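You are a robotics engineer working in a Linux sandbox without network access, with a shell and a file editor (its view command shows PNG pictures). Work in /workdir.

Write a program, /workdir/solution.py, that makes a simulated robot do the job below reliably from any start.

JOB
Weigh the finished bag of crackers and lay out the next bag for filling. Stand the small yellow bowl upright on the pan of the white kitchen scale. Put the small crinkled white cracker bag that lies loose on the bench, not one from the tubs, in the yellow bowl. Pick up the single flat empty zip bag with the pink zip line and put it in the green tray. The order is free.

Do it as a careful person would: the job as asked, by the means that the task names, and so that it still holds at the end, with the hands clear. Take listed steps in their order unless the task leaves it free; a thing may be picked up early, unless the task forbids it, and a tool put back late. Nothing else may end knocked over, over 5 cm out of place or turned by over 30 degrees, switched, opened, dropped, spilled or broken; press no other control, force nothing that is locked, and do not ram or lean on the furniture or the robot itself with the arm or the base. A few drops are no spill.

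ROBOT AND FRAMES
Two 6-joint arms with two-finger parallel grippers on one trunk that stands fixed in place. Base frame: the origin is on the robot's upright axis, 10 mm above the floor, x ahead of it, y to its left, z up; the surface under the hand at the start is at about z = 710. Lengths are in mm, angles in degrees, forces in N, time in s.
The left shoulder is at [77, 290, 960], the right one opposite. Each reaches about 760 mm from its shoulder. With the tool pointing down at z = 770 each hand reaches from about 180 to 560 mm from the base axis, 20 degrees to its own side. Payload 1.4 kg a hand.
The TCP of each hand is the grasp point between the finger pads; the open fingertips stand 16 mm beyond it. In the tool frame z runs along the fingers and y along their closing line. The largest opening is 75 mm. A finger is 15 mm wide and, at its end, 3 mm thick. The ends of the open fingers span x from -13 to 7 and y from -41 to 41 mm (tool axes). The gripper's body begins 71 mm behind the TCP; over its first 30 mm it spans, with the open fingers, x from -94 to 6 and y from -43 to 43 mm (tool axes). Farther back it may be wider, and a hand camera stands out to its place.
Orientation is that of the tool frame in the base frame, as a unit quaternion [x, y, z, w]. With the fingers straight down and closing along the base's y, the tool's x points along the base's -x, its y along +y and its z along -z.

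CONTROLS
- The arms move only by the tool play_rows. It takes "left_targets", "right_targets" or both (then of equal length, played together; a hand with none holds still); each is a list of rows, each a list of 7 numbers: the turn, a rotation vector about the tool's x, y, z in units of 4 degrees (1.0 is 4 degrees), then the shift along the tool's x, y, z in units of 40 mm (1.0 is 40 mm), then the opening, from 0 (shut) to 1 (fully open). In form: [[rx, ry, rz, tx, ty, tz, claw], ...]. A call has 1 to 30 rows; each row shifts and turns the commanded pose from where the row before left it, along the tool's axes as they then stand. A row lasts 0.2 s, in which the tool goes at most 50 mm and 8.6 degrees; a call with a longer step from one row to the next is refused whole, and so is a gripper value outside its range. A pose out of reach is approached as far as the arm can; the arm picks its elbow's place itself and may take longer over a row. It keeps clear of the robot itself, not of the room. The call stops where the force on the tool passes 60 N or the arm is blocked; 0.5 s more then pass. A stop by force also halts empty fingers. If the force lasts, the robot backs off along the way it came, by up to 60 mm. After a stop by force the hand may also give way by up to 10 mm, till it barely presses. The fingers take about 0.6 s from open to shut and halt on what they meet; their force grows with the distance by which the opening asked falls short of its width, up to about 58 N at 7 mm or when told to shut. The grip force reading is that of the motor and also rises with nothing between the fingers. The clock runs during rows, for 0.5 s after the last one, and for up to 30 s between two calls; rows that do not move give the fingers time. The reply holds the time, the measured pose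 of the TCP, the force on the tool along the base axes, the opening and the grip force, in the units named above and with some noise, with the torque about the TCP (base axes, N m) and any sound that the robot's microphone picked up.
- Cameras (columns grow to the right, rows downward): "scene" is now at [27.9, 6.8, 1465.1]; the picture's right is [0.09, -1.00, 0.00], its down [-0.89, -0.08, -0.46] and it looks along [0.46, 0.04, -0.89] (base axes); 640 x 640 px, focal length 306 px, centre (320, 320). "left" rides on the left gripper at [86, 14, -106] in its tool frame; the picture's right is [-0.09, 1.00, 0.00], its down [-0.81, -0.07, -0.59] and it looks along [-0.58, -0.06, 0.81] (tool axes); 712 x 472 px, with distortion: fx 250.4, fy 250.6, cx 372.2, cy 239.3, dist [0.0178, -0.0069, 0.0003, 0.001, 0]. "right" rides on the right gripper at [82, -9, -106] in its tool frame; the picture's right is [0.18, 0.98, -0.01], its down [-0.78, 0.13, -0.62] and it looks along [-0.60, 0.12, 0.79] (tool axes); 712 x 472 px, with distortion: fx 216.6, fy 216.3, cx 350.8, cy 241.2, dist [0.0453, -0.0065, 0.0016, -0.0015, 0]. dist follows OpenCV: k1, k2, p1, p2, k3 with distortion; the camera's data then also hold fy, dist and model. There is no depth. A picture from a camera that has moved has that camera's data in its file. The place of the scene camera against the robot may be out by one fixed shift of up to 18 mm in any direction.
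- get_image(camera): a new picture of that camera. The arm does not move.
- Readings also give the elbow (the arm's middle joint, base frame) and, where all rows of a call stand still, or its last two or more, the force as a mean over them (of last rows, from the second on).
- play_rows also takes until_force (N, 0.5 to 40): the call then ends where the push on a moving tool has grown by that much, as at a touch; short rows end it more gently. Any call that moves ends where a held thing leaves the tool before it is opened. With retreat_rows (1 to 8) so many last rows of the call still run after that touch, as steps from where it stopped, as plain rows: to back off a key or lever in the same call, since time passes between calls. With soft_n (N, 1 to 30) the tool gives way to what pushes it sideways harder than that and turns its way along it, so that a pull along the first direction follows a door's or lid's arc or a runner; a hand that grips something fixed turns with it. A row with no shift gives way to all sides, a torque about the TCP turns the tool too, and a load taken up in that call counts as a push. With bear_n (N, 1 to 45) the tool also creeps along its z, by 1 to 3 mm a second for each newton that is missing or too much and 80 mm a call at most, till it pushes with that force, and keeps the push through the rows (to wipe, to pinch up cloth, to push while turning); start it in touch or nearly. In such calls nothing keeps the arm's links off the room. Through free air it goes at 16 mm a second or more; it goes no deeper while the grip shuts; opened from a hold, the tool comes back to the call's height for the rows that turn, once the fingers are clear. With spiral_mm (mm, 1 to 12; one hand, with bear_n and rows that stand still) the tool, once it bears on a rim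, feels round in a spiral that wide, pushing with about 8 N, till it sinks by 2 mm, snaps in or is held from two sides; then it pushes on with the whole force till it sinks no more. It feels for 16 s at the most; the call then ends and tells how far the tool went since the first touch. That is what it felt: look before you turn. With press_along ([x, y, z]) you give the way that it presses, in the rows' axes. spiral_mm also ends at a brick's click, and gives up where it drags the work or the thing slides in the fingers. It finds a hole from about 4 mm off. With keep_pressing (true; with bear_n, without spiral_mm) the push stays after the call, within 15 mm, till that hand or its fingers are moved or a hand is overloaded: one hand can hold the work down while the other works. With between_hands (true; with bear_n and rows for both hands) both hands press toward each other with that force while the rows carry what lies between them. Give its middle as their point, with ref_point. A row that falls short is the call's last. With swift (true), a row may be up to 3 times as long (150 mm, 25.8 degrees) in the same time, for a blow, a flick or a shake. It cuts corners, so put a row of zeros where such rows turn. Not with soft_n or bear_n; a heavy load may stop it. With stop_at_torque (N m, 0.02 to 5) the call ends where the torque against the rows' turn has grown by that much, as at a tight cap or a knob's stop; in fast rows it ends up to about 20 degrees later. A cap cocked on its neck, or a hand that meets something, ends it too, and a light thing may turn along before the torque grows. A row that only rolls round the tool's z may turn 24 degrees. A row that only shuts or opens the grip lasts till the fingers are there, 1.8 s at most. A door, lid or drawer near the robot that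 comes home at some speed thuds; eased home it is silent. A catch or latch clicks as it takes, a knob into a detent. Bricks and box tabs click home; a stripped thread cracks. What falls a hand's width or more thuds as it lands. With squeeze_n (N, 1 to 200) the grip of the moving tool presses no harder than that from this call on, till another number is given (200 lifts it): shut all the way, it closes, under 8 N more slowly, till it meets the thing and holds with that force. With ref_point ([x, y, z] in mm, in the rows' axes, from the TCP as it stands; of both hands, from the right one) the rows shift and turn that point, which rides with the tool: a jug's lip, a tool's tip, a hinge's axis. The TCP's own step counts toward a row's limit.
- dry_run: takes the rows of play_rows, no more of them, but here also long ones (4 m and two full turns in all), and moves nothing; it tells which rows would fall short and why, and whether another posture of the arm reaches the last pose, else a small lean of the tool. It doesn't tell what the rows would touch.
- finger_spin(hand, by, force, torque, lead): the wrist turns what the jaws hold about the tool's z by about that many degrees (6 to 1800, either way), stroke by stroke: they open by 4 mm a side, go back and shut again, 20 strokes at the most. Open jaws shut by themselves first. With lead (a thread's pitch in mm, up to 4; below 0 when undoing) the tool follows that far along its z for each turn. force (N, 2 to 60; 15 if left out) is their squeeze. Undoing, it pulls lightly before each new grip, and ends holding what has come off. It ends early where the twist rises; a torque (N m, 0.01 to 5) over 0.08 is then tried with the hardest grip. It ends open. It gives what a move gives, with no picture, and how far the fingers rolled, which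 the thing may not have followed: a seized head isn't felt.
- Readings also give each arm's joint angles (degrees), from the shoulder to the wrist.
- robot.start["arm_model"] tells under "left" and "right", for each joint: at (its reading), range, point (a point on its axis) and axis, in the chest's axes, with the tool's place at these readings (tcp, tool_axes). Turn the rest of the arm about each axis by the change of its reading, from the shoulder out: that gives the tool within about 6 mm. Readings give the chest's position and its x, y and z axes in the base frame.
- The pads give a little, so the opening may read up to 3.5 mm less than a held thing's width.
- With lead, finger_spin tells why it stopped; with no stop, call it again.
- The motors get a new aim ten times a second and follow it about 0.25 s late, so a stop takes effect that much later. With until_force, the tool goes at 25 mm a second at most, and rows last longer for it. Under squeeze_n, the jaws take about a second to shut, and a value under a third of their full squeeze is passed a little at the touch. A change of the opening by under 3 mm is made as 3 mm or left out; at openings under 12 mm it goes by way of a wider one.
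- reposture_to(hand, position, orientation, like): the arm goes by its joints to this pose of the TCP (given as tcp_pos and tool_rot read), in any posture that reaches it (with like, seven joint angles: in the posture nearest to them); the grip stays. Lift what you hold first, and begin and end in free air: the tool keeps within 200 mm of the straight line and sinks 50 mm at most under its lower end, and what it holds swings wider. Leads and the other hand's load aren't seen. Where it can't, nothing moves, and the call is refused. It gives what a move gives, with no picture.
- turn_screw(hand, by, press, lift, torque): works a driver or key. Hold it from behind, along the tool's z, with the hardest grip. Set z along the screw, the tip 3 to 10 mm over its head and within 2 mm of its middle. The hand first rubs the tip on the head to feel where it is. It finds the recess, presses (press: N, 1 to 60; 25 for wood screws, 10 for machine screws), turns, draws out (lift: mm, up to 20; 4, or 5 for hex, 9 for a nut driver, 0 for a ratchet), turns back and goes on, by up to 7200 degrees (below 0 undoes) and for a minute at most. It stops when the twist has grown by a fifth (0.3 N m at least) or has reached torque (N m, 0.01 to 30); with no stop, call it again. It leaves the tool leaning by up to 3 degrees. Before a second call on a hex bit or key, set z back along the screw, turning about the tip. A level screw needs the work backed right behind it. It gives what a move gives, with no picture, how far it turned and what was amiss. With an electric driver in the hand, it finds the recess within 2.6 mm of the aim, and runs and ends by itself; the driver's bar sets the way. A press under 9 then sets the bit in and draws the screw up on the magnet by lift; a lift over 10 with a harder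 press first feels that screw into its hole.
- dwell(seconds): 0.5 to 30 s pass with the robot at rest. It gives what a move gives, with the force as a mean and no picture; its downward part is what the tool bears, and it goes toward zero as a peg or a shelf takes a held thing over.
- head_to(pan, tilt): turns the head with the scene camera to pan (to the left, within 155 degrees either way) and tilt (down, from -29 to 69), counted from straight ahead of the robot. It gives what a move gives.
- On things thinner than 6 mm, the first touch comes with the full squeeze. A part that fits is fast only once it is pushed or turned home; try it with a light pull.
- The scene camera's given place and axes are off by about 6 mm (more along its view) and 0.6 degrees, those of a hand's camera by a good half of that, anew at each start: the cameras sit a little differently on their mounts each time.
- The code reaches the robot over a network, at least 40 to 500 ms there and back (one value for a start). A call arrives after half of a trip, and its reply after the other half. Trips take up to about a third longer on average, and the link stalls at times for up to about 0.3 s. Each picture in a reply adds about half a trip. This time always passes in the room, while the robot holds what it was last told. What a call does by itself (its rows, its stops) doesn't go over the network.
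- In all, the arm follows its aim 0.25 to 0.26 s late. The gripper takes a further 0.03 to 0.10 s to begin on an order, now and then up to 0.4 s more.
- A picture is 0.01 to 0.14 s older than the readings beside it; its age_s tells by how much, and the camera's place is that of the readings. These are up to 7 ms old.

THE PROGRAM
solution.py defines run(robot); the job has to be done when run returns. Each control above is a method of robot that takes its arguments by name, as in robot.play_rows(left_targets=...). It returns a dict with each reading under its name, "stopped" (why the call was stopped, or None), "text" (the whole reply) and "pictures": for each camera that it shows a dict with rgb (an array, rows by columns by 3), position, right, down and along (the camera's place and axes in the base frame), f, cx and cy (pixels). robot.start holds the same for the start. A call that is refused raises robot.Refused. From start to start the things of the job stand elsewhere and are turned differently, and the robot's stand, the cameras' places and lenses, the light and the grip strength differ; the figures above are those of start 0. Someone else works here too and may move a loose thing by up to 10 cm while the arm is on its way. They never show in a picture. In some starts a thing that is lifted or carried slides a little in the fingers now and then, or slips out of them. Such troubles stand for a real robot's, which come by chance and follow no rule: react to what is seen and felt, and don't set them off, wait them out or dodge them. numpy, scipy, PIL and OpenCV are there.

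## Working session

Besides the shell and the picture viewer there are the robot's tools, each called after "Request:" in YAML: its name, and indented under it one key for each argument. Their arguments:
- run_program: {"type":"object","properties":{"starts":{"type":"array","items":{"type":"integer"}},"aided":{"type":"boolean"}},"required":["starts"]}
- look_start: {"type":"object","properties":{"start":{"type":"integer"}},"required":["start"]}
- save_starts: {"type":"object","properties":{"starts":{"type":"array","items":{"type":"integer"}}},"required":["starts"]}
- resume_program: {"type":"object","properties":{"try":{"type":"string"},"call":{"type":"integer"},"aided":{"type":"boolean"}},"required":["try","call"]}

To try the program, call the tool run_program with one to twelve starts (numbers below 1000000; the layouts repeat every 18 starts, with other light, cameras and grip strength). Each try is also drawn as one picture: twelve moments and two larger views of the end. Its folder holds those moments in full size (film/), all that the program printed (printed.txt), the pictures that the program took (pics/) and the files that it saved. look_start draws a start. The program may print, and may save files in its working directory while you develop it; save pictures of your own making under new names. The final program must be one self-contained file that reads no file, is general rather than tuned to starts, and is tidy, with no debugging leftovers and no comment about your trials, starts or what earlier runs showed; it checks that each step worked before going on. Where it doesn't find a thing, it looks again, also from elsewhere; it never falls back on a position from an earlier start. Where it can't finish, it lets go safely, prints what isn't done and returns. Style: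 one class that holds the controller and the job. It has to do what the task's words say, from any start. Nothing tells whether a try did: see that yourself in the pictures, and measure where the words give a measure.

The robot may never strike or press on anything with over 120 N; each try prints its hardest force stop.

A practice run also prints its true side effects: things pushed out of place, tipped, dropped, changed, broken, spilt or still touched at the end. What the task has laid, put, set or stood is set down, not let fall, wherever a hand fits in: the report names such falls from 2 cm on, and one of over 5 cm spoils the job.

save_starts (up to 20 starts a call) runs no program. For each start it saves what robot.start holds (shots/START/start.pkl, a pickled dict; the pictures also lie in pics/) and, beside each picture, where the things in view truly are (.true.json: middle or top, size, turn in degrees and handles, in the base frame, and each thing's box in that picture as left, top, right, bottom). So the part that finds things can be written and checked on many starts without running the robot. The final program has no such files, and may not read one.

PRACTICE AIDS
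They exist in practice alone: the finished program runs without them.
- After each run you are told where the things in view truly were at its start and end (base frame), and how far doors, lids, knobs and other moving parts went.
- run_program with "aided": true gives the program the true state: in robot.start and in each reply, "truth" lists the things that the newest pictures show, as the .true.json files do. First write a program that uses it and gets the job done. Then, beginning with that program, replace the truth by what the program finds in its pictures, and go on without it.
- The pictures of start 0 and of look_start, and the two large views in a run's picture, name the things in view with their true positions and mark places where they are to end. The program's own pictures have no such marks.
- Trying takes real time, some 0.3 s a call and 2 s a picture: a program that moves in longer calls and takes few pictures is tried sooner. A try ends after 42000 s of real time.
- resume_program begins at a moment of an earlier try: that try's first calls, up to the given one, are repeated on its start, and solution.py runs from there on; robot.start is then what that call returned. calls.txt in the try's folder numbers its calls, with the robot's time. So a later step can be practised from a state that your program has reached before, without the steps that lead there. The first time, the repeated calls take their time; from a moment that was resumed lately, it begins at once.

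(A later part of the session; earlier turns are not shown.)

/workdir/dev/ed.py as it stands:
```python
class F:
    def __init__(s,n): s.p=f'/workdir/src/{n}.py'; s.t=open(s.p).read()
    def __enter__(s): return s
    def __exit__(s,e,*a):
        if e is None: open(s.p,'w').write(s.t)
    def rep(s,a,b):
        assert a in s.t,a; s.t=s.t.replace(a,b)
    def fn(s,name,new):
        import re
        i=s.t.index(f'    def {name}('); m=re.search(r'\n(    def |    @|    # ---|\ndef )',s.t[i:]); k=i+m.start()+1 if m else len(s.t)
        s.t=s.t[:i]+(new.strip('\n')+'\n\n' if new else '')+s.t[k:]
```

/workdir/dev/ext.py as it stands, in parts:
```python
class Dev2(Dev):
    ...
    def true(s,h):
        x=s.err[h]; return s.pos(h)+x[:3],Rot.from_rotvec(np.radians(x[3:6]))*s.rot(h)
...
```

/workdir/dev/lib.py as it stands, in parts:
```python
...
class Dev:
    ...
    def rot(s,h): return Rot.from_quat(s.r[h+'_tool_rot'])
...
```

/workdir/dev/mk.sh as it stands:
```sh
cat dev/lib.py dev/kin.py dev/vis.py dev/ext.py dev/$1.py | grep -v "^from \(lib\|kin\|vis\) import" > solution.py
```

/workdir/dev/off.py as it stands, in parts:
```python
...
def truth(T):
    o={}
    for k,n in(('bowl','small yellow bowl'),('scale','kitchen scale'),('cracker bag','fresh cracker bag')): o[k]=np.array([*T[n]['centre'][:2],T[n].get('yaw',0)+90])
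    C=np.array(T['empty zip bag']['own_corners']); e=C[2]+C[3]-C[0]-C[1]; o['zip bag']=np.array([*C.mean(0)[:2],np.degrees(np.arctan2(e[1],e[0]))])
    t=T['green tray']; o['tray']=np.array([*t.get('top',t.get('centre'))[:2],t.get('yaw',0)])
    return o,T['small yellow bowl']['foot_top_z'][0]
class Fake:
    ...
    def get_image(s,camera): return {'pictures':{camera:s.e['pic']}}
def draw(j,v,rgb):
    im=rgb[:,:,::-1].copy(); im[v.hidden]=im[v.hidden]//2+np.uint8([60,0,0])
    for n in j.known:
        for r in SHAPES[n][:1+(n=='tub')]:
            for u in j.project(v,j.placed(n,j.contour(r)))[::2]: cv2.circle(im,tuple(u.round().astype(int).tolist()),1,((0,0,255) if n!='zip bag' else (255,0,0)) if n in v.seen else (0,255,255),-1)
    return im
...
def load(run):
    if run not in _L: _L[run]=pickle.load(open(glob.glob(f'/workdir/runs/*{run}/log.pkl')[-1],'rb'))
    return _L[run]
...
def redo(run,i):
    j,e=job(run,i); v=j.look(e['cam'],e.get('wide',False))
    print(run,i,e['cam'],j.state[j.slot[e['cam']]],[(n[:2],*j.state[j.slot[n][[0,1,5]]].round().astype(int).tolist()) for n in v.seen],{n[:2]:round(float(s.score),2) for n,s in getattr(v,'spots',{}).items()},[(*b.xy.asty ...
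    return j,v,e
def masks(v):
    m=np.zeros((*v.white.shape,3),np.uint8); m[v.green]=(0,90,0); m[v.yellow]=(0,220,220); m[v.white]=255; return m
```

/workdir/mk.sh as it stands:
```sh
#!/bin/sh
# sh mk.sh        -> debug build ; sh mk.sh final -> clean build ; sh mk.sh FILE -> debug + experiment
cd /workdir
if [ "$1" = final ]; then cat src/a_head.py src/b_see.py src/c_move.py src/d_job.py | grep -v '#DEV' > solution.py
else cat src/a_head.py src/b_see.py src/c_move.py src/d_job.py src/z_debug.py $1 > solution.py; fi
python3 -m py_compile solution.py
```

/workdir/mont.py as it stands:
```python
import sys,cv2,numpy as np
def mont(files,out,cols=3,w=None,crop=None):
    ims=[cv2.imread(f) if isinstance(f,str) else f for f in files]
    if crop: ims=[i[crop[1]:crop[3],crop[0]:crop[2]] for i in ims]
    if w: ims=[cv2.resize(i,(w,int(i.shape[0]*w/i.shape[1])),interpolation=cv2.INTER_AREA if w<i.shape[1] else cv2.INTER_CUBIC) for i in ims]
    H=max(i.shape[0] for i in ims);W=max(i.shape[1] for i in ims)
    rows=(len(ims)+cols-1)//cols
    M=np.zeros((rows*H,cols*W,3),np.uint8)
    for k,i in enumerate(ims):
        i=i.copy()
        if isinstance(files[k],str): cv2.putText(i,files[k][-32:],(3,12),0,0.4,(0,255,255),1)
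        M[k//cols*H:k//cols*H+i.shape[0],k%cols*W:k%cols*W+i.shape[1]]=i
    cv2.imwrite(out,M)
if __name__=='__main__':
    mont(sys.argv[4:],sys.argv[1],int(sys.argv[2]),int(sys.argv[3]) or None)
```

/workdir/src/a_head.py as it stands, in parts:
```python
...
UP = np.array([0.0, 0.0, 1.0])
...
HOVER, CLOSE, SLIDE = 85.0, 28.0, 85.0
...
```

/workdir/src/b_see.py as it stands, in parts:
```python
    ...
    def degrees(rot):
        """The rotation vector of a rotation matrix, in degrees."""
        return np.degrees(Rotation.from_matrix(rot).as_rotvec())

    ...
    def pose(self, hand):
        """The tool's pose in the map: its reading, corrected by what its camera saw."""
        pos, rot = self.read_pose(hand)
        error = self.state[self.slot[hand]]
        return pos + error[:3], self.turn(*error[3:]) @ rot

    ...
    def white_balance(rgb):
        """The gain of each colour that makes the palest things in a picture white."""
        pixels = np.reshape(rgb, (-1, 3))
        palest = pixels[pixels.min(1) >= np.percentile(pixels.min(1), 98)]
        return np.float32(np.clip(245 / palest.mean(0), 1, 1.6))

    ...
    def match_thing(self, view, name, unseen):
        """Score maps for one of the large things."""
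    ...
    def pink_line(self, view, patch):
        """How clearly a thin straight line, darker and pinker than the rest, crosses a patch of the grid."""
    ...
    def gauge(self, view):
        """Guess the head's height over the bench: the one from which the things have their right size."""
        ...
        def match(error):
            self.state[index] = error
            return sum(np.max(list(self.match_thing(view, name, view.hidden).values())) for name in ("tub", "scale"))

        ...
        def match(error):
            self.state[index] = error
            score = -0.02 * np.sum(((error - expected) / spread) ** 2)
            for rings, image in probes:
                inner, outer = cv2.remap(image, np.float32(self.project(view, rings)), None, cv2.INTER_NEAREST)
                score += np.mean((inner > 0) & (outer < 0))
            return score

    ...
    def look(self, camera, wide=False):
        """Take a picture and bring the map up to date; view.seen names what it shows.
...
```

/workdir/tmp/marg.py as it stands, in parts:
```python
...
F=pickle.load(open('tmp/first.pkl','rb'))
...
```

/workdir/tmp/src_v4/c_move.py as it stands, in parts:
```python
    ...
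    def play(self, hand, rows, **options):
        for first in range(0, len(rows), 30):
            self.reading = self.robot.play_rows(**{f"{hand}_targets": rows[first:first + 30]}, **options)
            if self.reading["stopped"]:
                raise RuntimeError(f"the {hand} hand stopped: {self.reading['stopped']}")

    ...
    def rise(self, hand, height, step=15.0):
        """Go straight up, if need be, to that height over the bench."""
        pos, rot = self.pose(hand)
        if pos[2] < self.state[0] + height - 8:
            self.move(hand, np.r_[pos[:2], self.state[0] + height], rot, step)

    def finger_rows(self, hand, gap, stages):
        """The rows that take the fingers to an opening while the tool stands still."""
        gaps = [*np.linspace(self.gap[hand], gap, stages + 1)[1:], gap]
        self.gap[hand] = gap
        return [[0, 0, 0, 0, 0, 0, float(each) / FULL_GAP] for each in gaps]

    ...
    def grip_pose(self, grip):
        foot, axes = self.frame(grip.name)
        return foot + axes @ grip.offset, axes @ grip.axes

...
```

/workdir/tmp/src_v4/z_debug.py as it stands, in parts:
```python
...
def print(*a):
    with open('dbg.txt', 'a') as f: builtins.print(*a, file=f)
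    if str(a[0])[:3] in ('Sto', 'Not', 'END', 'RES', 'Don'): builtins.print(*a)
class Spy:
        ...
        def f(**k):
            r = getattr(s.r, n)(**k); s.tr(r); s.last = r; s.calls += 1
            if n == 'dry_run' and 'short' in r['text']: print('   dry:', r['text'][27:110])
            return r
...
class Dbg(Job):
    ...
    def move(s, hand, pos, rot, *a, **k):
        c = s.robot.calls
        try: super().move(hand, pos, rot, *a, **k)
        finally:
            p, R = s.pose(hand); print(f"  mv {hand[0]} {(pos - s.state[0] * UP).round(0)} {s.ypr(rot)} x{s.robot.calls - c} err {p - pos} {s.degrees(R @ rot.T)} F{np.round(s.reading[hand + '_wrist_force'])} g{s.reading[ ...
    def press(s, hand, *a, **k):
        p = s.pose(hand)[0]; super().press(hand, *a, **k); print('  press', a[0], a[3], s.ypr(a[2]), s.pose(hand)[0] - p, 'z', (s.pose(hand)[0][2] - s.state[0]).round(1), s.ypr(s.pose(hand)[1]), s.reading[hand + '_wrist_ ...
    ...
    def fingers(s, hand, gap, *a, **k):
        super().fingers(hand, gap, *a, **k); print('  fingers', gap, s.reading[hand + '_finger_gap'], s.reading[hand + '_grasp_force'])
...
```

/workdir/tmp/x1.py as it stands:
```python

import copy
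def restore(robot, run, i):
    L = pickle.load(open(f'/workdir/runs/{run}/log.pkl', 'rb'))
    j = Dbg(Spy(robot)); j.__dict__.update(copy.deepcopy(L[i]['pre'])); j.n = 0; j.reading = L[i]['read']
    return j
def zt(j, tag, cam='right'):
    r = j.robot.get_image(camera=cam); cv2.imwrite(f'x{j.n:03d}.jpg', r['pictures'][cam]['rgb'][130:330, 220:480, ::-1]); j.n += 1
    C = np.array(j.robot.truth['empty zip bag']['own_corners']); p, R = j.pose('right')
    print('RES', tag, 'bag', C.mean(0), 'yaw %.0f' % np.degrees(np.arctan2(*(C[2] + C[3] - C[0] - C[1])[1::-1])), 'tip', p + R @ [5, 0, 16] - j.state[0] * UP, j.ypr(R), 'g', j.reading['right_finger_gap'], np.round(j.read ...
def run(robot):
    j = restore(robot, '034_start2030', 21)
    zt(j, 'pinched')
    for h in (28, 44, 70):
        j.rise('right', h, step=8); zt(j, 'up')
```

```bash
cd /workdir && cat > tmp/e.py <<'E'
import sys; sys.path.insert(0,'dev')
from ed import F
with F('b_see') as f:
    f.rep('''            return sum(np.max(list(self.match_thing(view, name, view.hidden).values())) for name in ("tub", "scale"))
''','''            return sum(max(map(np.max, self.match_thing(view, name, view.hidden).values()))
                       for name in ("tub", "scale", "tray"))
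''')
E
python3 tmp/e.py; (python3 tmp/marg.py 0 & python3 tmp/marg.py 1; wait) | sort -n | sed "s/, '0\.[012][0-9]:[0-9.]*'//g; s/'//g" > tmp/m.txt; for k in 6 8 10; do sort -k$k,$k tmp/m.txt | head -2; done; grep -v '\[\]$' tmp/m.txt; grep '!!' tmp/m.txt
cat > tmp/t.py <<'E'
exec(open('dev/off.py').read())
A=[];B=[]
for i in (20,21,22,24,27,28):
    j,v,e=redo('034_start2030',i)
    A.append(cv2.resize(e['pic']['rgb'][40:340,200:500,::-1],(300,300))); B.append(np.vstack([draw(j,v,e['pic']['rgb'])[40:340,200:500],masks(v)[40:340,200:500]]))
print(j.gain)
cv2.imwrite('tmp/a.png',np.vstack([np.hstack(A),np.hstack(B)]))
E
python3 tmp/t.py
```

```text
 2 2018 bo 0.99/0.00 tu 0.46/0.30 sc 0.90/0.37 tr 0.72/0.45 [0.85:0.003, 0.90:0.067, 0.69:0.001] []
 5   23 bo 1.00/0.00 tu 0.49/0.21 sc 0.88/0.38 tr 0.70/0.39 [0.96:0.003, 0.90:0.050] []
 4   40 bo 0.98/0.00 tu 0.58/0.30 sc 0.85/0.30 tr 0.65/0.38 [0.85:0.023, 0.84:0.002, 0.48:0.001] []
 5  113 bo 1.00/0.00 tu 0.58/0.28 sc 0.85/0.37 tr 0.67/0.38 [0.95:0.003, 0.88:0.031] []
 4 2020 bo 0.99/0.00 tu 0.56/0.28 sc 0.89/0.31 tr 0.64/0.37 [0.86:0.002, 0.82:0.025] []
11 2027 bo 0.95/0.06 tu 0.52/0.33 sc 0.97/0.45 tr 0.64/0.38 [0.87:0.013, 0.83:0.002] []
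034_start2030 20 right [-0.5  3.5  0.8 -0.7 -3.2  5.6] [('zi', 451, -157, 81)] {'bo': 0.0, 'sc': 0.2} [(447, -156, 80, 0.7, 0.109)]
034_start2030 21 right [-0.5  3.5  0.8 -0.7 -3.2  5.6] [] {'bo': 0.0, 'sc': 0.01} []
034_start2030 22 right [-1.   3.5  5.4 -0.5 -4.2  5.8] [('zi', 462, -162, 55)] {'bo': 0.0, 'sc': 0.12} [(459, -162, 60, 0.15, 0.093)]
034_start2030 24 right [-0.9  3.5  1.1 -0.8 -3.2  5.3] [('sc', 488, 209, -48)] {'bo': 0.21, 'sc': 0.53} []
034_start2030 27 right [-3.2  2.4 10.2 -2.  -3.4  4.5] [('bo', 479, 219, -91), ('sc', 488, 210, -48), ('zi', 462, -165, 49)] {'bo': 0.3, 'sc': 0.54} [(462, -162, 50, 0.27, 0.067), (501, 240, -50, 0.16, 0.0)]
034_start2030 28 right [-5.1  2.7 18.9 -1.6 -5.8  4.1] [('sc', 488, 210, -48), ('zi', 470, -167, 60)] {'bo': 0.0, 'sc': 0.33} [(462, -165, 60, 0.34, 0.098)]
{'scene': array([1., 1., 1.], dtype=float32), 'left': array([1. , 1. , 1.1], dtype=float32), 'right': array([1., 1., 1.], dtype=float32)}
```

View /workdir/tmp/a.png

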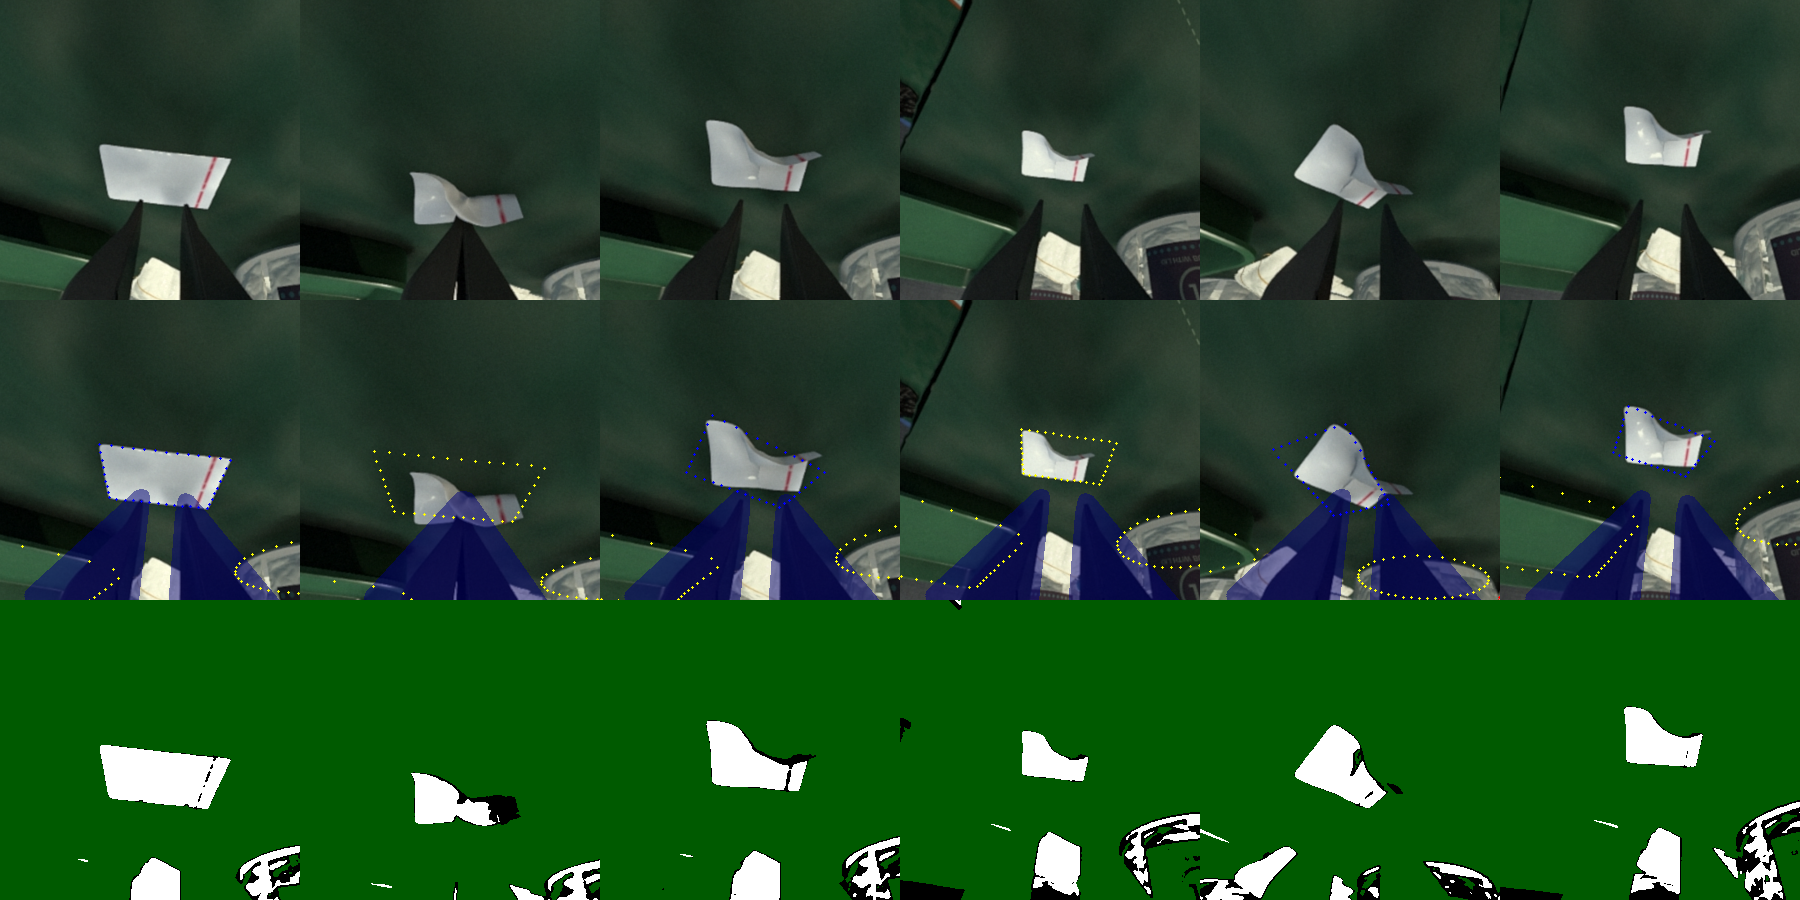

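```bash
cd /workdir && cat > dev/pinches.py <<'E'
import re,glob,sys
for d in sorted(sum([glob.glob(f'/workdir/runs/{p}_*/dbg.txt') for p in sys.argv[1:]],[])):
    o=[]
    for l in open(d):
        m=re.match(r'PLAN zip bag (SLIDE )?(\w)\w+ cost (\S+) off \[(.*?)\] ypr \[(.*?)\] loc \[(.*?)\]',l)
        if m: o.append(('S' if m[1] else '')+f"{m[2]} o{[round(float(x)) for x in m[4].split()[:2]]} y{float(m[6].split()[0]):.0f} p{float(m[6].split()[1]):.0f}".replace(', ',','))
        m=re.match(r'  press (\d+) 0 \[.*?\] \[(.*?)\] z (\S+) .* g (\S+)',l)
        if m: o.append(f"c{(float(m[2].split()[0])**2+float(m[2].split()[1])**2)**.5:.0f} z{float(m[3]):.0f} "+('ok' if float(m[4])>.4 else 'MISS'))
    if o: print(d.split('/')[-2][9:],' | '.join(o))
E
python3 dev/pinches.py 021 025 026 029 033 034 | cut -c1-200; grep -n "" runs/034_start2030/calls.txt | sed -n '86,96p' | cut -c1-140
```

```text
24 r o[0,1] y-90 p20 | c15 z14 ok
25 Sr o[-2,2] y-48 p26 | r o[-11,12] y-90 p20 | c11 z16 MISS | c13 z15 MISS | c14 z15 MISS | c13 z16 MISS | r o[0,-2] y-90 p12 | c3 z20 ok
26 Sr o[-2,2] y-48 p26 | r o[0,-2] y-90 p12 | c4 z17 ok
27 r o[11,12] y-90 p20 | c12 z15 ok
28 r o[0,1] y-90 p20 | c12 z16 ok
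29 r o[11,14] y-90 p28 | c15 z13 ok
31 r o[11,12] y-90 p20 | c10 z15 ok
32 r o[0,1] y-90 p20 | c9 z17 ok
33 Sr o[-2,2] y-48 p26 | r o[-11,1] y-90 p20 | c8 z17 ok
34 r o[0,1] y-90 p20 | c14 z16 ok
35 Sr o[4,5] y-24 p10 | r o[0,-2] y-90 p12 | c4 z14 ok
38 Sr o[-4,23] y-120 p26 | r o[-14,12] y-30 p28 | c16 z15 ok
39 Sl o[18,7] y-168 p26 | Sl o[39,-20] y96 p26 | Sl o[-17,-7] y24 p26 | r o[13,-13] y135 p28 | c17 z15 ok
43 Sr o[-33,25] y-24 p26 | r o[-24,2] y-45 p28 | c18 z15 ok
36 r o[11,12] y-90 p20 | c11 z16 ok
37 Sr o[-2,2] y-48 p26 | r o[0,3] y-90 p28 | c11 z14 ok
40 Sr o[-3,-6] y168 p10 | r o[11,-1] y90 p20 | c10 z16 ok
41 Sr o[-2,2] y-48 p26 | r o[0,1] y-90 p20 | c9 z16 ok
42 r o[0,1] y-90 p20 | c11 z14 ok
44 Sr o[-2,2] y-48 p26 | r o[0,1] y-90 p20 | c14 z17 ok
45 r o[11,12] y-90 p20 | c15 z15 ok
46 r o[0,1] y-90 p20 | c9 z16 ok
47 r o[11,14] y-90 p28 | c11 z13 ok
56 Sr o[-2,2] y-48 p26 | r o[-11,1] y-90 p20 | c11 z16 ok
57 Sr o[4,5] y-24 p10 | r o[0,1] y-90 p20 | c13 z15 ok
66 Sr o[-36,-24] y168 p10 | r o[0,-12] y90 p20 | c11 z15 ok
108 r o[11,12] y-90 p20 | c10 z15 ok
109 r o[11,14] y-90 p28 | c13 z13 ok
110 Sr o[-2,2] y-48 p26 | r o[-11,1] y-90 p20 | c12 z14 ok
111 Sr o[15,2] y-48 p26 | r o[-11,1] y-90 p20 | c14 z16 ok
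112 Sr o[-3,-6] y168 p10 | r o[11,-1] y90 p20 | c11 z14 ok
113 Sr o[-2,2] y-48 p26 | r o[0,1] y-90 p20 | c10 z14 ok
114 r o[0,1] y-90 p20 | c20 z14 ok
115 Sr o[-2,2] y-48 p26 | r o[0,3] y-90 p28 | c14 z15 ok
116 Sr o[-2,2] y-48 p26 | r o[0,1] y-90 p20 | c9 z17 ok
117 r o[11,12] y-90 p20 | c11 z15 ok
118 r o[0,1] y-90 p20 | c7 z14 ok
119 Sr o[-2,2] y-48 p26 | r o[-11,12] y-90 p20 | c8 z15 ok
120 Sr o[-36,-24] y168 p10 | r o[0,-12] y90 p20 | c10 z14 ok
121 r o[11,12] y-90 p20 | c8 z15 ok
122 r o[0,1] y-90 p20 | c12 z16 ok
123 Sr o[-2,2] y-48 p26 | r o[0,3] y-90 p28 | c10 z16 ok
124 r o[0,1] y-90 p20 | c9 z16 ok
125 Sr o[4,5] y-24 p10 | r o[0,-2] y-90 p12 | c8 z13 ok
2016 r o[11,12] y-90 p20 | c12 z15 ok
2017 r o[11,14] y-90 p28 | c12 z14 ok
2018 r o[11,14] y-90 p28 | c16 z15 ok
2019 Sr o[4,5] y-24 p10 | r o[-11,1] y-90 p20 | c8 z14 ok
2020 Sr o[-3,-6] y168 p10 | r o[11,-1] y90 p20 | c9 z15 ok
2021 Sr o[-2,2] y-48 p26 | r o[0,1] y-90 p20 | c7 z16 ok
2019 Sr o[15,2] y-48 p26 | r o[-11,1] y-90 p20 | c10 z14 ok
2022 r o[0,1] y-90 p20 | c14 z15 ok
2023 Sr o[-2,2] y-48 p26 | r o[0,3] y-90 p28 | c12 z16 MISS | c20 z16 MISS | c17 z22 MISS | c8 z24 ok
2024 Sr o[-2,2] y-48 p26 | r o[0,1] y-90 p20 | c11 z14 ok
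2025 r o[11,12] y-90 p20 | c10 z15 ok
2026 r o[0,1] y-90 p20 | c14 z14 ok
2027 Sr o[-2,2] y-48 p26 | r o[0,1] y-90 p20 | c13 z16 MISS | c15 z18 MISS | c16 z18 MISS | c7 z24 MISS | r o[0,1] y-90 p20 | c5 z31 MISS | c4 z32 ok
2028 Sr o[36,24] y-48 p26 | r o[0,12] y-90 p20 | c10 z14 ok
2029 r o[11,12] y-90 p20 | c9 z14 ok
2030 r o[0,1] y-90 p20 | c9 z16 MISS | r o[0,1] y-90 p20 | r o[0,1] y-60 p20 | r o[0,1] y-90 p20 | Sr o[0,7] y-24 p26 | r o[0,1] y-60 p20 | r o[0,1] y-120 p20 | r o[0,1] y-90 p20 | r o[-1,-4] y-105 p3
2031 r o[11,14] y-90 p28 | c12 z14 ok
2037 Sr o[15,2] y-48 p26 | r o[22,3] y-90 p28 | c13 z15 ok
86:86 137.2 s dry_run
87:87 138.2 s play_rows
88:88 138.4 s get_image
89:89 142.9 s play_rows
90:90 143.8 s play_rows
91:91 144.7 s play_rows
92:92 145.6 s play_rows
93:93 149.1 s play_rows
94:94 152.8 s play_rows
95:95 153.0 s get_image
96:96 156.9 s play_rows
```

```bash
cd /workdir
for r in 021_start25 034_start2023 034_start2027; do echo $r; grep -B3 -m1 "press 7 0" runs/$r/dbg.txt | cut -c1-150; t=$(grep -B3 -m1 "press 7 0" runs/$r/dbg.txt | grep LOOK | tail -1 | cut -d' ' -f1); awk -v t=$t '$2>t-1.5 && $2<t+1.5' runs/$r/calls.txt; done; python3 - <<'E'
import json
t=json.load(open('/workdir/shots/7/pics/000_scene.true.json')); t=t if isinstance(t,list) else t['things']
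print([o for o in t if 'zip' in o['name']])
E
```

```text
021_start25
  mv r [ 482. -115.   44.] [-15.  20.   0.] x1 err [-0.6  1.6 -0.1] [-0.2  0.1 -0. ] F[-7. -3.  2.] g27.9
175 LOOK 25 right z719 e[-2.   1.1  3.   1.  -2.2 -2.2] sc(565,175,-63) zi(506,-110,75)
  mv r [ 491. -118.   23.] [-15.  20.   0.] x1 err [-0.7  0.  -0.1] [-0.1 -0.2 -0.3] F[-6. -3.  2.] g27.9
  press 7 0 [-15.  20.   0.] [10.7  1.9 -6.2] z 16.4 [-15.  22.  -0.] [-1.3, 0.5, 9.8] g 0.0
103 173.9 s dry_run
104 175.1 s play_rows
105 175.4 s get_image
034_start2023
  mv r [ 491. -107.   42.] [-15.  28.   0.] x1 err [ 1.2  1.3 -1. ] [ 0.3 -0.2 -0.5] F[-1.  0.  1.] g28.1
140 LOOK 25 right z720 e[-3.  -2.6  5.1  1.6 -1.3 -0.5] zi(506,-112,75)
  mv r [ 503. -111.   22.] [-15.  28.   0.] x1 err [-1.   0.2  1.1] [-0.3 -0.4 -0.4] F[-4. -2.  2.] g28.1
  press 7 0 [-15.  28.   0.] [12.2  1.5 -7. ] z 16.1 [-15.  30.  -1.] [-3.8, -1.2, 10.4] g 0.0
85 138.8 s dry_run
86 140.0 s play_rows
87 140.1 s get_image
034_start2027
  mv r [453. -50.  44.] [-7. 20. -0.] x1 err [-1.2  2.   1.3] [-0.1  0.2 -0.3] F[-7. -4.  1.] g28.0
171 LOOK 25 right z719 e[-3.5 -7.2 -1.1  1.   0.2 -0.8] sc(486,272,-34) zi(463,-51,83)
  mv r [462. -51.  23.] [-7. 20.  0.] x1 err [ 0.2 -0.7  0.1] [-0.  -0.  -0.1] F[-6. -3.  1.] g28.0
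  press 7 0 [-7. 20.  0.] [11.8  4.9 -6.4] z 16.3 [-7. 22. -1.] [-1.3, -0.1, 9.4] g 0.0
106 170.2 s dry_run
107 171.2 s play_rows
108 171.3 s get_image
[{'name': 'empty zip bag', 'centre': [531.0, -181.0, 719.0], 'corners': [[572.0, -146.0, 719.0], [512.0, -131.0, 719.0], [489.0, -220.0, 719.0], [549.0, -235.0, 719.0]], 'top_z': 721.0, 'own_corners': [[489.0, -220.0, 719.0], [549.0, -235.0, 719.0], [572.0, -146.0, 719.0], [512.0, -131.0, 719.0]], 'lies_open': 1.0}]
```

```bash
cd /workdir && cat > dev/xbase.py <<'E'

import copy
STATES = {175: ('021_start25', 25), 140: ('034_start2023', 25), 171: ('034_start2027', 25), 138: ('034_start2030', 20), 152: ('034_start2030', 21)}
def restore(robot, run=None, i=None):
    if run is None: run, i = STATES[int(robot.start['time'])]
    L = pickle.load(open(f'/workdir/runs/{run}/log.pkl', 'rb'))
    r = Spy(robot); r.start = dict(r.start, pictures={c: next(e['pic'] for e in L + [dict(cam=c, pic=L[0]['pic'])] if e['cam'] == c) for c in ('scene', 'left', 'right')})
    j = Dbg(r); j.__dict__.update(copy.deepcopy(L[i]['pre'])); j.n = 0; j.reading = L[i]['read']; j.slid = {'zip bag'}; j.k = 0
    return j
def zt(j, tag, cam='right'):
    r = j.robot.get_image(camera=cam); cv2.imwrite(f'x{j.k:03d}.jpg', r['pictures'][cam]['rgb'][130:330, 220:480, ::-1]); j.k += 1
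    C = np.array(j.robot.truth['empty zip bag']['own_corners']); p, R = j.pose('right')
    print('RES', tag, 'bag', C.mean(0).round(), 'yaw %.0f' % np.degrees(np.arctan2(*(C[2] + C[3] - C[0] - C[1])[1::-1])), 'tip', (p + R @ [5, 0, 16] - j.state[0] * UP).round(), 'g', j.reading['right_finger_gap'], 'open', j.robot.truth['empty zip bag']['lies_open'], j.robot.truth['empty zip bag']['top_z'])
E
cat > tmp/xp.py <<'E'
def run(robot):
    j = restore(robot); g = j.tried[-1]; h = g.hand
    j.look(h); j.fingers(h, GAP); pos, rot = j.grip_pose(g)
    ahead = np.cross(rot[:, 1], UP); pos = pos - SHORT * ahead
    j.move(h, pos + 5 * UP, rot, step=8, within=1.5, rounds=4); zt(j, 'over')
    j.press(h, FORCE, pos, rot, GAP); zt(j, 'down')
    o = {"bear_n": FORCE, "press_along": (-rot[2]).tolist(), "squeeze_n": 200}
    for gap in (GAP * .66, GAP * .45, 0):
        j.play(h, j.finger_rows(h, gap, 2), **o); zt(j, 'gap')
    j.rise(h, 50, step=8); zt(j, 'up')
E
(cat dev/xbase.py; echo "GAP,FORCE,SHORT=28,7,0"; cat tmp/xp.py) > tmp/x1.py; sh mk.sh tmp/x1.py; cat dev/xs.py
```

```text
import sys,glob,cv2,numpy as np
f=sorted(glob.glob(f'/workdir/runs/{sys.argv[1]}*/x*.jpg')); c=int(sys.argv[2]); im=[cv2.resize(cv2.imread(x),None,fx=1.4,fy=1.4) for x in f]
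while len(im)%c: im.append(im[0]*0)
cv2.imwrite('/workdir/tmp/a.png',np.vstack([np.hstack(im[k:k+c]) for k in range(0,len(im),c)]))
```

Request:
resume_program:
  try: "034_start2027"
  call: 108
  aided: true

```text
start 2027: the program ran to its end; ended at 192 s after 17 calls; force stops 0; side effects: none; picture: runs/041_start2027/film.png
truly, at the start (base frame, mm): small yellow bowl middle [313.0, 162.0, 742.0], turned 155.0 degrees; kitchen scale pan top [472.0, 290.0, 737.0], turned 56.0 degrees; fresh cracker bag middle [432.0, -1.0, 728.0], turned 55.0 degrees; weighing bowl top [313.0, 162.0, 723.0], turned 155.0 degrees; empty zip bag middle [521.0, -95.0, 719.0], its own corners [[486.0, -140.0, 719.0], [547.0, -145.0, 719.0], [556.0, -54.0, 719.0], [494.0, -49.0, 719.0]], 100% lying open; green tray top [655.0, -267.0, 723.0], turned -42.0 degrees; mixed cracker bag middle [595.0, 166.0, 884.0], turned -118.0 degrees; mixed cracker bag middle [589.0, 90.0, 871.0], turned -82.0 degrees; mixed cracker bag middle [595.0, 148.0, 819.0], turned -125.0 degrees; mixed cracker bag middle [623.0, 109.0, 916.0], turned 113.0 degrees; kitchen scale middle [487.0, 280.0, 728.0], turned 56.0 degrees; mixed cracker bag middle [597.0, 77.0, 821.0], turned -65.0 degrees; mixed cracker bag middle [643.0, 134.0, 907.0], turned -132.0 degrees; mixed cracker bag middle [630.0, 38.0, 899.0], turned 19.0 degrees; mixed cracker bag middle [641.0, 20.0, 859.0], turned 156.0 degrees; hanging edge of the table cloth middle [503.0, -246.0, 661.0], its own corners [[338.0, -103.0, 499.0], [677.0, -401.0, 673.0], [677.0, -400.0, 699.0], [328.0, -91.0, 699.0]], 37% lying open
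truly, at the end (base frame, mm): small yellow bowl middle [476.0, 286.0, 760.0], turned -162.0 degrees; kitchen scale pan top [472.0, 290.0, 737.0], turned 56.0 degrees; fresh cracker bag middle [473.0, 276.0, 756.0]; weighing bowl top [476.0, 286.0, 741.0], turned -162.0 degrees; empty zip bag middle [457.0, -41.0, 722.0], its own corners [[426.0, -79.0, 729.0], [484.0, -87.0, 719.0], [485.0, 2.0, 719.0], [423.0, -5.0, 719.0]], 93% lying open; green tray top [655.0, -267.0, 723.0], turned -42.0 degrees; mixed cracker bag middle [617.0, 48.0, 767.0], turned -44.0 degrees; mixed cracker bag middle [597.0, 77.0, 821.0], turned -65.0 degrees; mixed cracker bag middle [589.0, 90.0, 871.0], turned -82.0 degrees; mixed cracker bag middle [641.0, 20.0, 859.0], turned 156.0 degrees; mixed cracker bag middle [605.0, 108.0, 753.0], turned 19.0 degrees; hanging edge of the table cloth middle [503.0, -246.0, 661.0], its own corners [[338.0, -103.0, 499.0], [677.0, -401.0, 673.0], [677.0, -400.0, 699.0], [328.0, -91.0, 699.0]], 37% lying open; mixed cracker bag middle [630.0, 38.0, 899.0], turned 19.0 degrees; mixed cracker bag middle [679.0, 21.0, 768.0], turned -1.0 degrees; mixed cracker bag middle [660.0, 64.0, 833.0], turned 41.0 degrees; mixed cracker bag middle [595.0, 148.0, 819.0], turned -125.0 degrees
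truly, parts that move: kitchen scale tare button slides from 0 (shut) to 2 (open) mm: -0 at the start, -0 to -0 on the way, -0 at the end
RES over bag [463. -44. 719.] yaw 83 tip [464. -51.   6.] g 28.0 open 1.0 721.0
RES down bag [471. -40. 721.] yaw 84 tip [471. -47.  -0.] g 28.0 open 1.0 725.0
RES gap bag [473. -35. 721.] yaw 84 tip [473. -48.   0.] g 17.3 open 1.0 725.0
RES gap bag [473. -35. 722.] yaw 86 tip [473. -48.  -0.] g 11.6 open 1.0 734.0
RES gap bag [470. -34. 724.] yaw 93 tip [474. -47.  -0.] g 0.0 open 0.88 743.0
RES up bag [454. -42. 722.] yaw 91 tip [475. -47.  36.] g 0.0 open 0.93 740.0
```

Request:
resume_program:
  try: "034_start2023"
  call: 87
  aided: true

```text
start 2023: the program ran to its end; ended at 163 s after 20 calls; force stops 0; side effects: zip bag is still touched; picture: runs/042_start2023/film.png
truly, at the start (base frame, mm): small yellow bowl middle [379.0, 104.0, 742.0], turned -88.0 degrees; kitchen scale pan top [551.0, 192.0, 736.0], turned 28.0 degrees; fresh cracker bag middle [500.0, -50.0, 728.0], turned 65.0 degrees; weighing bowl top [379.0, 104.0, 722.0], turned -88.0 degrees; empty zip bag middle [531.0, -181.0, 719.0], its own corners [[489.0, -220.0, 719.0], [549.0, -235.0, 719.0], [572.0, -146.0, 719.0], [512.0, -131.0, 719.0]], 100% lying open; green tray top [635.0, -373.0, 722.0], turned -51.0 degrees; hanging edge of the table cloth middle [488.0, -327.0, 661.0], its own corners [[349.0, -158.0, 499.0], [633.0, -509.0, 673.0], [634.0, -508.0, 699.0], [342.0, -145.0, 699.0]], 37% lying open; mixed cracker bag middle [661.0, -68.0, 899.0], turned 9.0 degrees; mixed cracker bag middle [668.0, -87.0, 859.0], turned 147.0 degrees; mixed cracker bag middle [629.0, -10.0, 871.0], turned -91.0 degrees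; mixed cracker bag middle [647.0, 63.0, 884.0], turned -127.0 degrees; kitchen scale middle [560.0, 176.0, 727.0], turned 28.0 degrees; mixed cracker bag middle [666.0, 3.0, 916.0], turned 103.0 degrees; mixed cracker bag middle [644.0, 46.0, 819.0], turned -134.0 degrees; mixed cracker bag middle [650.0, -56.0, 767.0], turned -54.0 degrees; mixed cracker bag middle [690.0, 24.0, 907.0], turned -141.0 degrees
truly, at the end (base frame, mm): small yellow bowl middle [379.0, 100.0, 742.0], turned -89.0 degrees; kitchen scale pan top [551.0, 192.0, 736.0], turned 28.0 degrees; fresh cracker bag middle [375.0, 95.0, 735.0]; weighing bowl top [379.0, 100.0, 722.0], turned -89.0 degrees; empty zip bag middle [517.0, -99.0, 745.0], its own corners [[476.0, -106.0, 744.0], [518.0, -146.0, 753.0], [555.0, -86.0, 719.0], [503.0, -57.0, 728.0]], 70% lying open; green tray top [635.0, -373.0, 722.0], turned -51.0 degrees; mixed cracker bag middle [650.0, -56.0, 767.0], turned -54.0 degrees; mixed cracker bag middle [629.0, -10.0, 871.0], turned -91.0 degrees; mixed cracker bag middle [648.0, 5.0, 752.0], turned 9.0 degrees; mixed cracker bag middle [706.0, -93.0, 768.0], turned -10.0 degrees; mixed cracker bag middle [661.0, -68.0, 899.0], turned 9.0 degrees; mixed cracker bag middle [644.0, 46.0, 819.0], turned -134.0 degrees; mixed cracker bag middle [693.0, -18.0, 793.0], turned 170.0 degrees; mixed cracker bag middle [698.0, 23.0, 770.0], turned 32.0 degrees; mixed cracker bag middle [695.0, -10.0, 867.0], turned -163.0 degrees; hanging edge of the table cloth middle [488.0, -327.0, 661.0], its own corners [[349.0, -158.0, 499.0], [633.0, -509.0, 673.0], [634.0, -508.0, 699.0], [342.0, -145.0, 699.0]], 37% lying open
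truly, parts that move: kitchen scale tare button slides from 0 (shut) to 2 (open) mm: -0 at the start, -0 to -0 on the way, -0 at the end
RES over bag [ 505. -108.  719.] yaw 74 tip [ 508. -111.    5.] g 28.1 open 1.0 721.0
RES down bag [ 514. -105.  720.] yaw 76 tip [ 516. -108.    0.] g 28.1 open 1.0 724.0
RES gap bag [ 515. -102.  720.] yaw 76 tip [ 517. -109.    0.] g 18.2 open 1.0 724.0
RES gap bag [ 516. -101.  720.] yaw 77 tip [ 517. -110.   -0.] g 12.5 open 1.0 728.0
RES gap bag [513. -96. 724.] yaw 67 tip [ 519. -109.   -0.] g 1.0 open 0.84 738.0
RES up bag [513. -99. 736.] yaw 60 tip [ 520. -108.   37.] g 0.8 open 0.7 770.0
```

```bash
cd /workdir && sed -i 's/fx=1.4,fy=1.4/fx=1.15,fy=1.15/' dev/xs.py && python3 dev/xs.py '04[12]' 6
```

```text
(no output)
```

View /workdir/tmp/a.png

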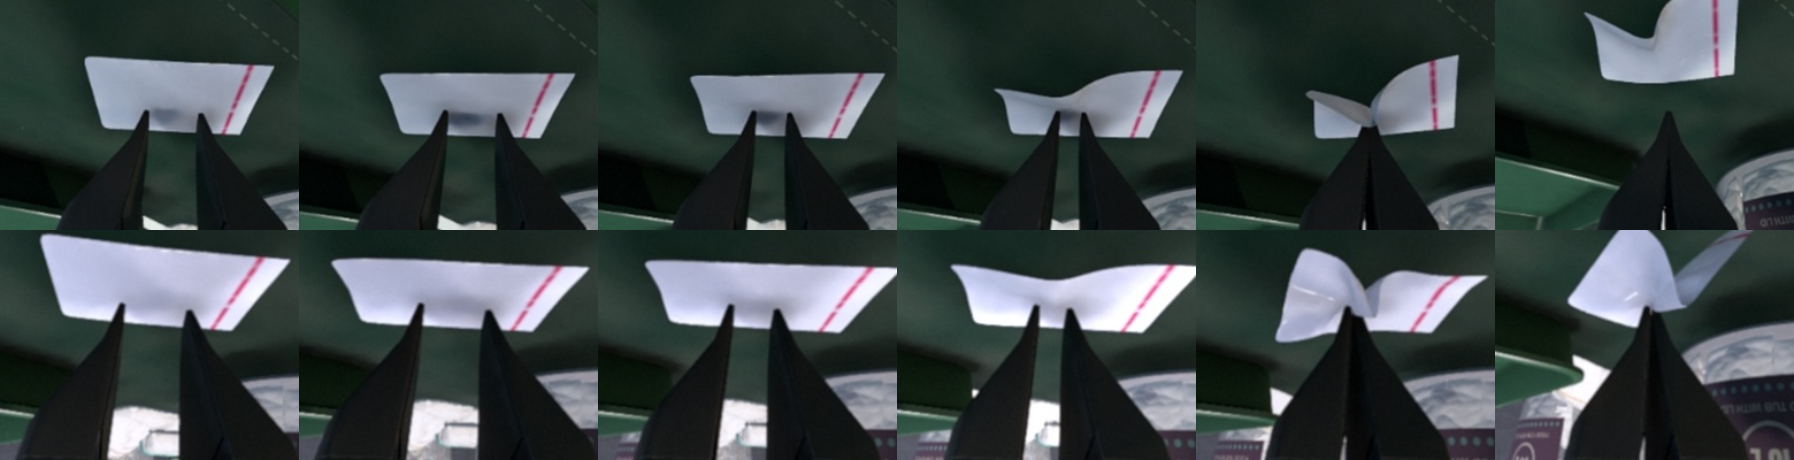

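```bash
cd /workdir && (cat dev/xbase.py; echo "GAP,FORCE,SHORT=40,7,0"; cat tmp/xp.py) > tmp/x1.py; sh mk.sh tmp/x1.py
```

```text
(no output)
```

Request:
resume_program:
  try: "034_start2027"
  call: 108
  aided: true

```text
start 2027: the program ran to its end; ended at 192 s after 18 calls; force stops 0; side effects: zip bag is still touched; picture: runs/043_start2027/film.png
truly, at the start (base frame, mm): small yellow bowl middle [313.0, 162.0, 742.0], turned 155.0 degrees; kitchen scale pan top [472.0, 290.0, 737.0], turned 56.0 degrees; fresh cracker bag middle [432.0, -1.0, 728.0], turned 55.0 degrees; weighing bowl top [313.0, 162.0, 723.0], turned 155.0 degrees; empty zip bag middle [521.0, -95.0, 719.0], its own corners [[486.0, -140.0, 719.0], [547.0, -145.0, 719.0], [556.0, -54.0, 719.0], [494.0, -49.0, 719.0]], 100% lying open; green tray top [655.0, -267.0, 723.0], turned -42.0 degrees; mixed cracker bag middle [595.0, 166.0, 884.0], turned -118.0 degrees; mixed cracker bag middle [589.0, 90.0, 871.0], turned -82.0 degrees; mixed cracker bag middle [595.0, 148.0, 819.0], turned -125.0 degrees; mixed cracker bag middle [623.0, 109.0, 916.0], turned 113.0 degrees; kitchen scale middle [487.0, 280.0, 728.0], turned 56.0 degrees; mixed cracker bag middle [597.0, 77.0, 821.0], turned -65.0 degrees; mixed cracker bag middle [643.0, 134.0, 907.0], turned -132.0 degrees; mixed cracker bag middle [630.0, 38.0, 899.0], turned 19.0 degrees; mixed cracker bag middle [641.0, 20.0, 859.0], turned 156.0 degrees; hanging edge of the table cloth middle [503.0, -246.0, 661.0], its own corners [[338.0, -103.0, 499.0], [677.0, -401.0, 673.0], [677.0, -400.0, 699.0], [328.0, -91.0, 699.0]], 37% lying open
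truly, at the end (base frame, mm): small yellow bowl middle [476.0, 286.0, 760.0], turned -162.0 degrees; kitchen scale pan top [472.0, 290.0, 737.0], turned 56.0 degrees; fresh cracker bag middle [473.0, 276.0, 756.0]; weighing bowl top [476.0, 286.0, 741.0], turned -162.0 degrees; empty zip bag middle [471.0, -38.0, 743.0], its own corners [[436.0, -63.0, 743.0], [493.0, -73.0, 735.0], [506.0, -20.0, 724.0], [448.0, -2.0, 730.0]], 62% lying open; green tray top [655.0, -267.0, 723.0], turned -42.0 degrees; mixed cracker bag middle [617.0, 48.0, 767.0], turned -44.0 degrees; mixed cracker bag middle [597.0, 77.0, 821.0], turned -65.0 degrees; hanging edge of the table cloth middle [503.0, -246.0, 661.0], its own corners [[338.0, -103.0, 499.0], [677.0, -401.0, 673.0], [677.0, -400.0, 699.0], [328.0, -91.0, 699.0]], 37% lying open; mixed cracker bag middle [589.0, 90.0, 871.0], turned -82.0 degrees; mixed cracker bag middle [605.0, 108.0, 753.0], turned 19.0 degrees; mixed cracker bag middle [641.0, 20.0, 859.0], turned 156.0 degrees; mixed cracker bag middle [679.0, 21.0, 768.0], turned -1.0 degrees; mixed cracker bag middle [630.0, 38.0, 899.0], turned 19.0 degrees; mixed cracker bag middle [660.0, 64.0, 833.0], turned 41.0 degrees; mixed cracker bag middle [595.0, 148.0, 819.0], turned -125.0 degrees
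RES over bag [463. -44. 719.] yaw 83 tip [464. -52.   5.] g 40.0 open 1.0 721.0
RES down bag [468. -42. 720.] yaw 84 tip [469. -49.   0.] g 40.1 open 1.0 723.0
RES gap bag [470. -36. 722.] yaw 86 tip [471. -48.   0.] g 26.5 open 1.0 730.0
RES gap bag [476. -36. 721.] yaw 80 tip [473. -48.  -0.] g 16.7 open 0.92 736.0
RES gap bag [475. -36. 723.] yaw 83 tip [476. -47.   0.] g 1.6 open 0.76 740.0
RES up bag [471. -40. 733.] yaw 78 tip [472. -48.  31.] g 1.6 open 0.62 765.0
```

Request:
resume_program:
  try: "034_start2023"
  call: 87
  aided: true

```text
start 2023: the program ran to its end; ended at 162 s after 19 calls; force stops 0; side effects: zip bag is still touched; picture: runs/044_start2023/film.png
truly, at the start (base frame, mm): small yellow bowl middle [379.0, 104.0, 742.0], turned -88.0 degrees; kitchen scale pan top [551.0, 192.0, 736.0], turned 28.0 degrees; fresh cracker bag middle [500.0, -50.0, 728.0], turned 65.0 degrees; weighing bowl top [379.0, 104.0, 722.0], turned -88.0 degrees; empty zip bag middle [531.0, -181.0, 719.0], its own corners [[489.0, -220.0, 719.0], [549.0, -235.0, 719.0], [572.0, -146.0, 719.0], [512.0, -131.0, 719.0]], 100% lying open; green tray top [635.0, -373.0, 722.0], turned -51.0 degrees; hanging edge of the table cloth middle [488.0, -327.0, 661.0], its own corners [[349.0, -158.0, 499.0], [633.0, -509.0, 673.0], [634.0, -508.0, 699.0], [342.0, -145.0, 699.0]], 37% lying open; mixed cracker bag middle [661.0, -68.0, 899.0], turned 9.0 degrees; mixed cracker bag middle [668.0, -87.0, 859.0], turned 147.0 degrees; mixed cracker bag middle [629.0, -10.0, 871.0], turned -91.0 degrees; mixed cracker bag middle [647.0, 63.0, 884.0], turned -127.0 degrees; kitchen scale middle [560.0, 176.0, 727.0], turned 28.0 degrees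; mixed cracker bag middle [666.0, 3.0, 916.0], turned 103.0 degrees; mixed cracker bag middle [644.0, 46.0, 819.0], turned -134.0 degrees; mixed cracker bag middle [650.0, -56.0, 767.0], turned -54.0 degrees; mixed cracker bag middle [690.0, 24.0, 907.0], turned -141.0 degrees
truly, at the end (base frame, mm): small yellow bowl middle [379.0, 100.0, 742.0], turned -89.0 degrees; kitchen scale pan top [551.0, 192.0, 736.0], turned 28.0 degrees; fresh cracker bag middle [375.0, 95.0, 735.0]; weighing bowl top [379.0, 100.0, 722.0], turned -89.0 degrees; empty zip bag middle [523.0, -99.0, 746.0], its own corners [[484.0, -127.0, 752.0], [538.0, -140.0, 738.0], [564.0, -82.0, 729.0], [513.0, -52.0, 740.0]], 78% lying open; green tray top [635.0, -373.0, 722.0], turned -51.0 degrees; mixed cracker bag middle [650.0, -56.0, 767.0], turned -54.0 degrees; mixed cracker bag middle [635.0, -24.0, 821.0], turned -75.0 degrees; mixed cracker bag middle [648.0, 5.0, 752.0], turned 9.0 degrees; mixed cracker bag middle [629.0, -10.0, 871.0], turned -91.0 degrees; mixed cracker bag middle [668.0, -87.0, 859.0], turned 147.0 degrees; mixed cracker bag middle [706.0, -93.0, 768.0], turned -10.0 degrees; mixed cracker bag middle [661.0, -68.0, 899.0], turned 9.0 degrees; mixed cracker bag middle [695.0, -48.0, 833.0], turned 31.0 degrees; mixed cracker bag middle [644.0, 46.0, 819.0], turned -134.0 degrees; mixed cracker bag middle [693.0, -18.0, 793.0], turned 170.0 degrees
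RES over bag [ 505. -108.  719.] yaw 74 tip [ 506. -112.    4.] g 40.0 open 1.0 721.0
RES down bag [ 516. -104.  720.] yaw 73 tip [ 515. -109.    0.] g 40.0 open 1.0 723.0
RES gap bag [519. -99. 720.] yaw 73 tip [ 516. -110.   -1.] g 25.2 open 1.0 724.0
RES gap bag [521. -98. 723.] yaw 74 tip [ 517. -110.   -0.] g 17.4 open 1.0 727.0
RES gap bag [ 524. -102.  729.] yaw 70 tip [ 519. -110.   -1.] g 1.3 open 0.82 740.0
RES up bag [ 525. -100.  740.] yaw 67 tip [ 519. -109.   35.] g 1.3 open 0.79 760.0
```

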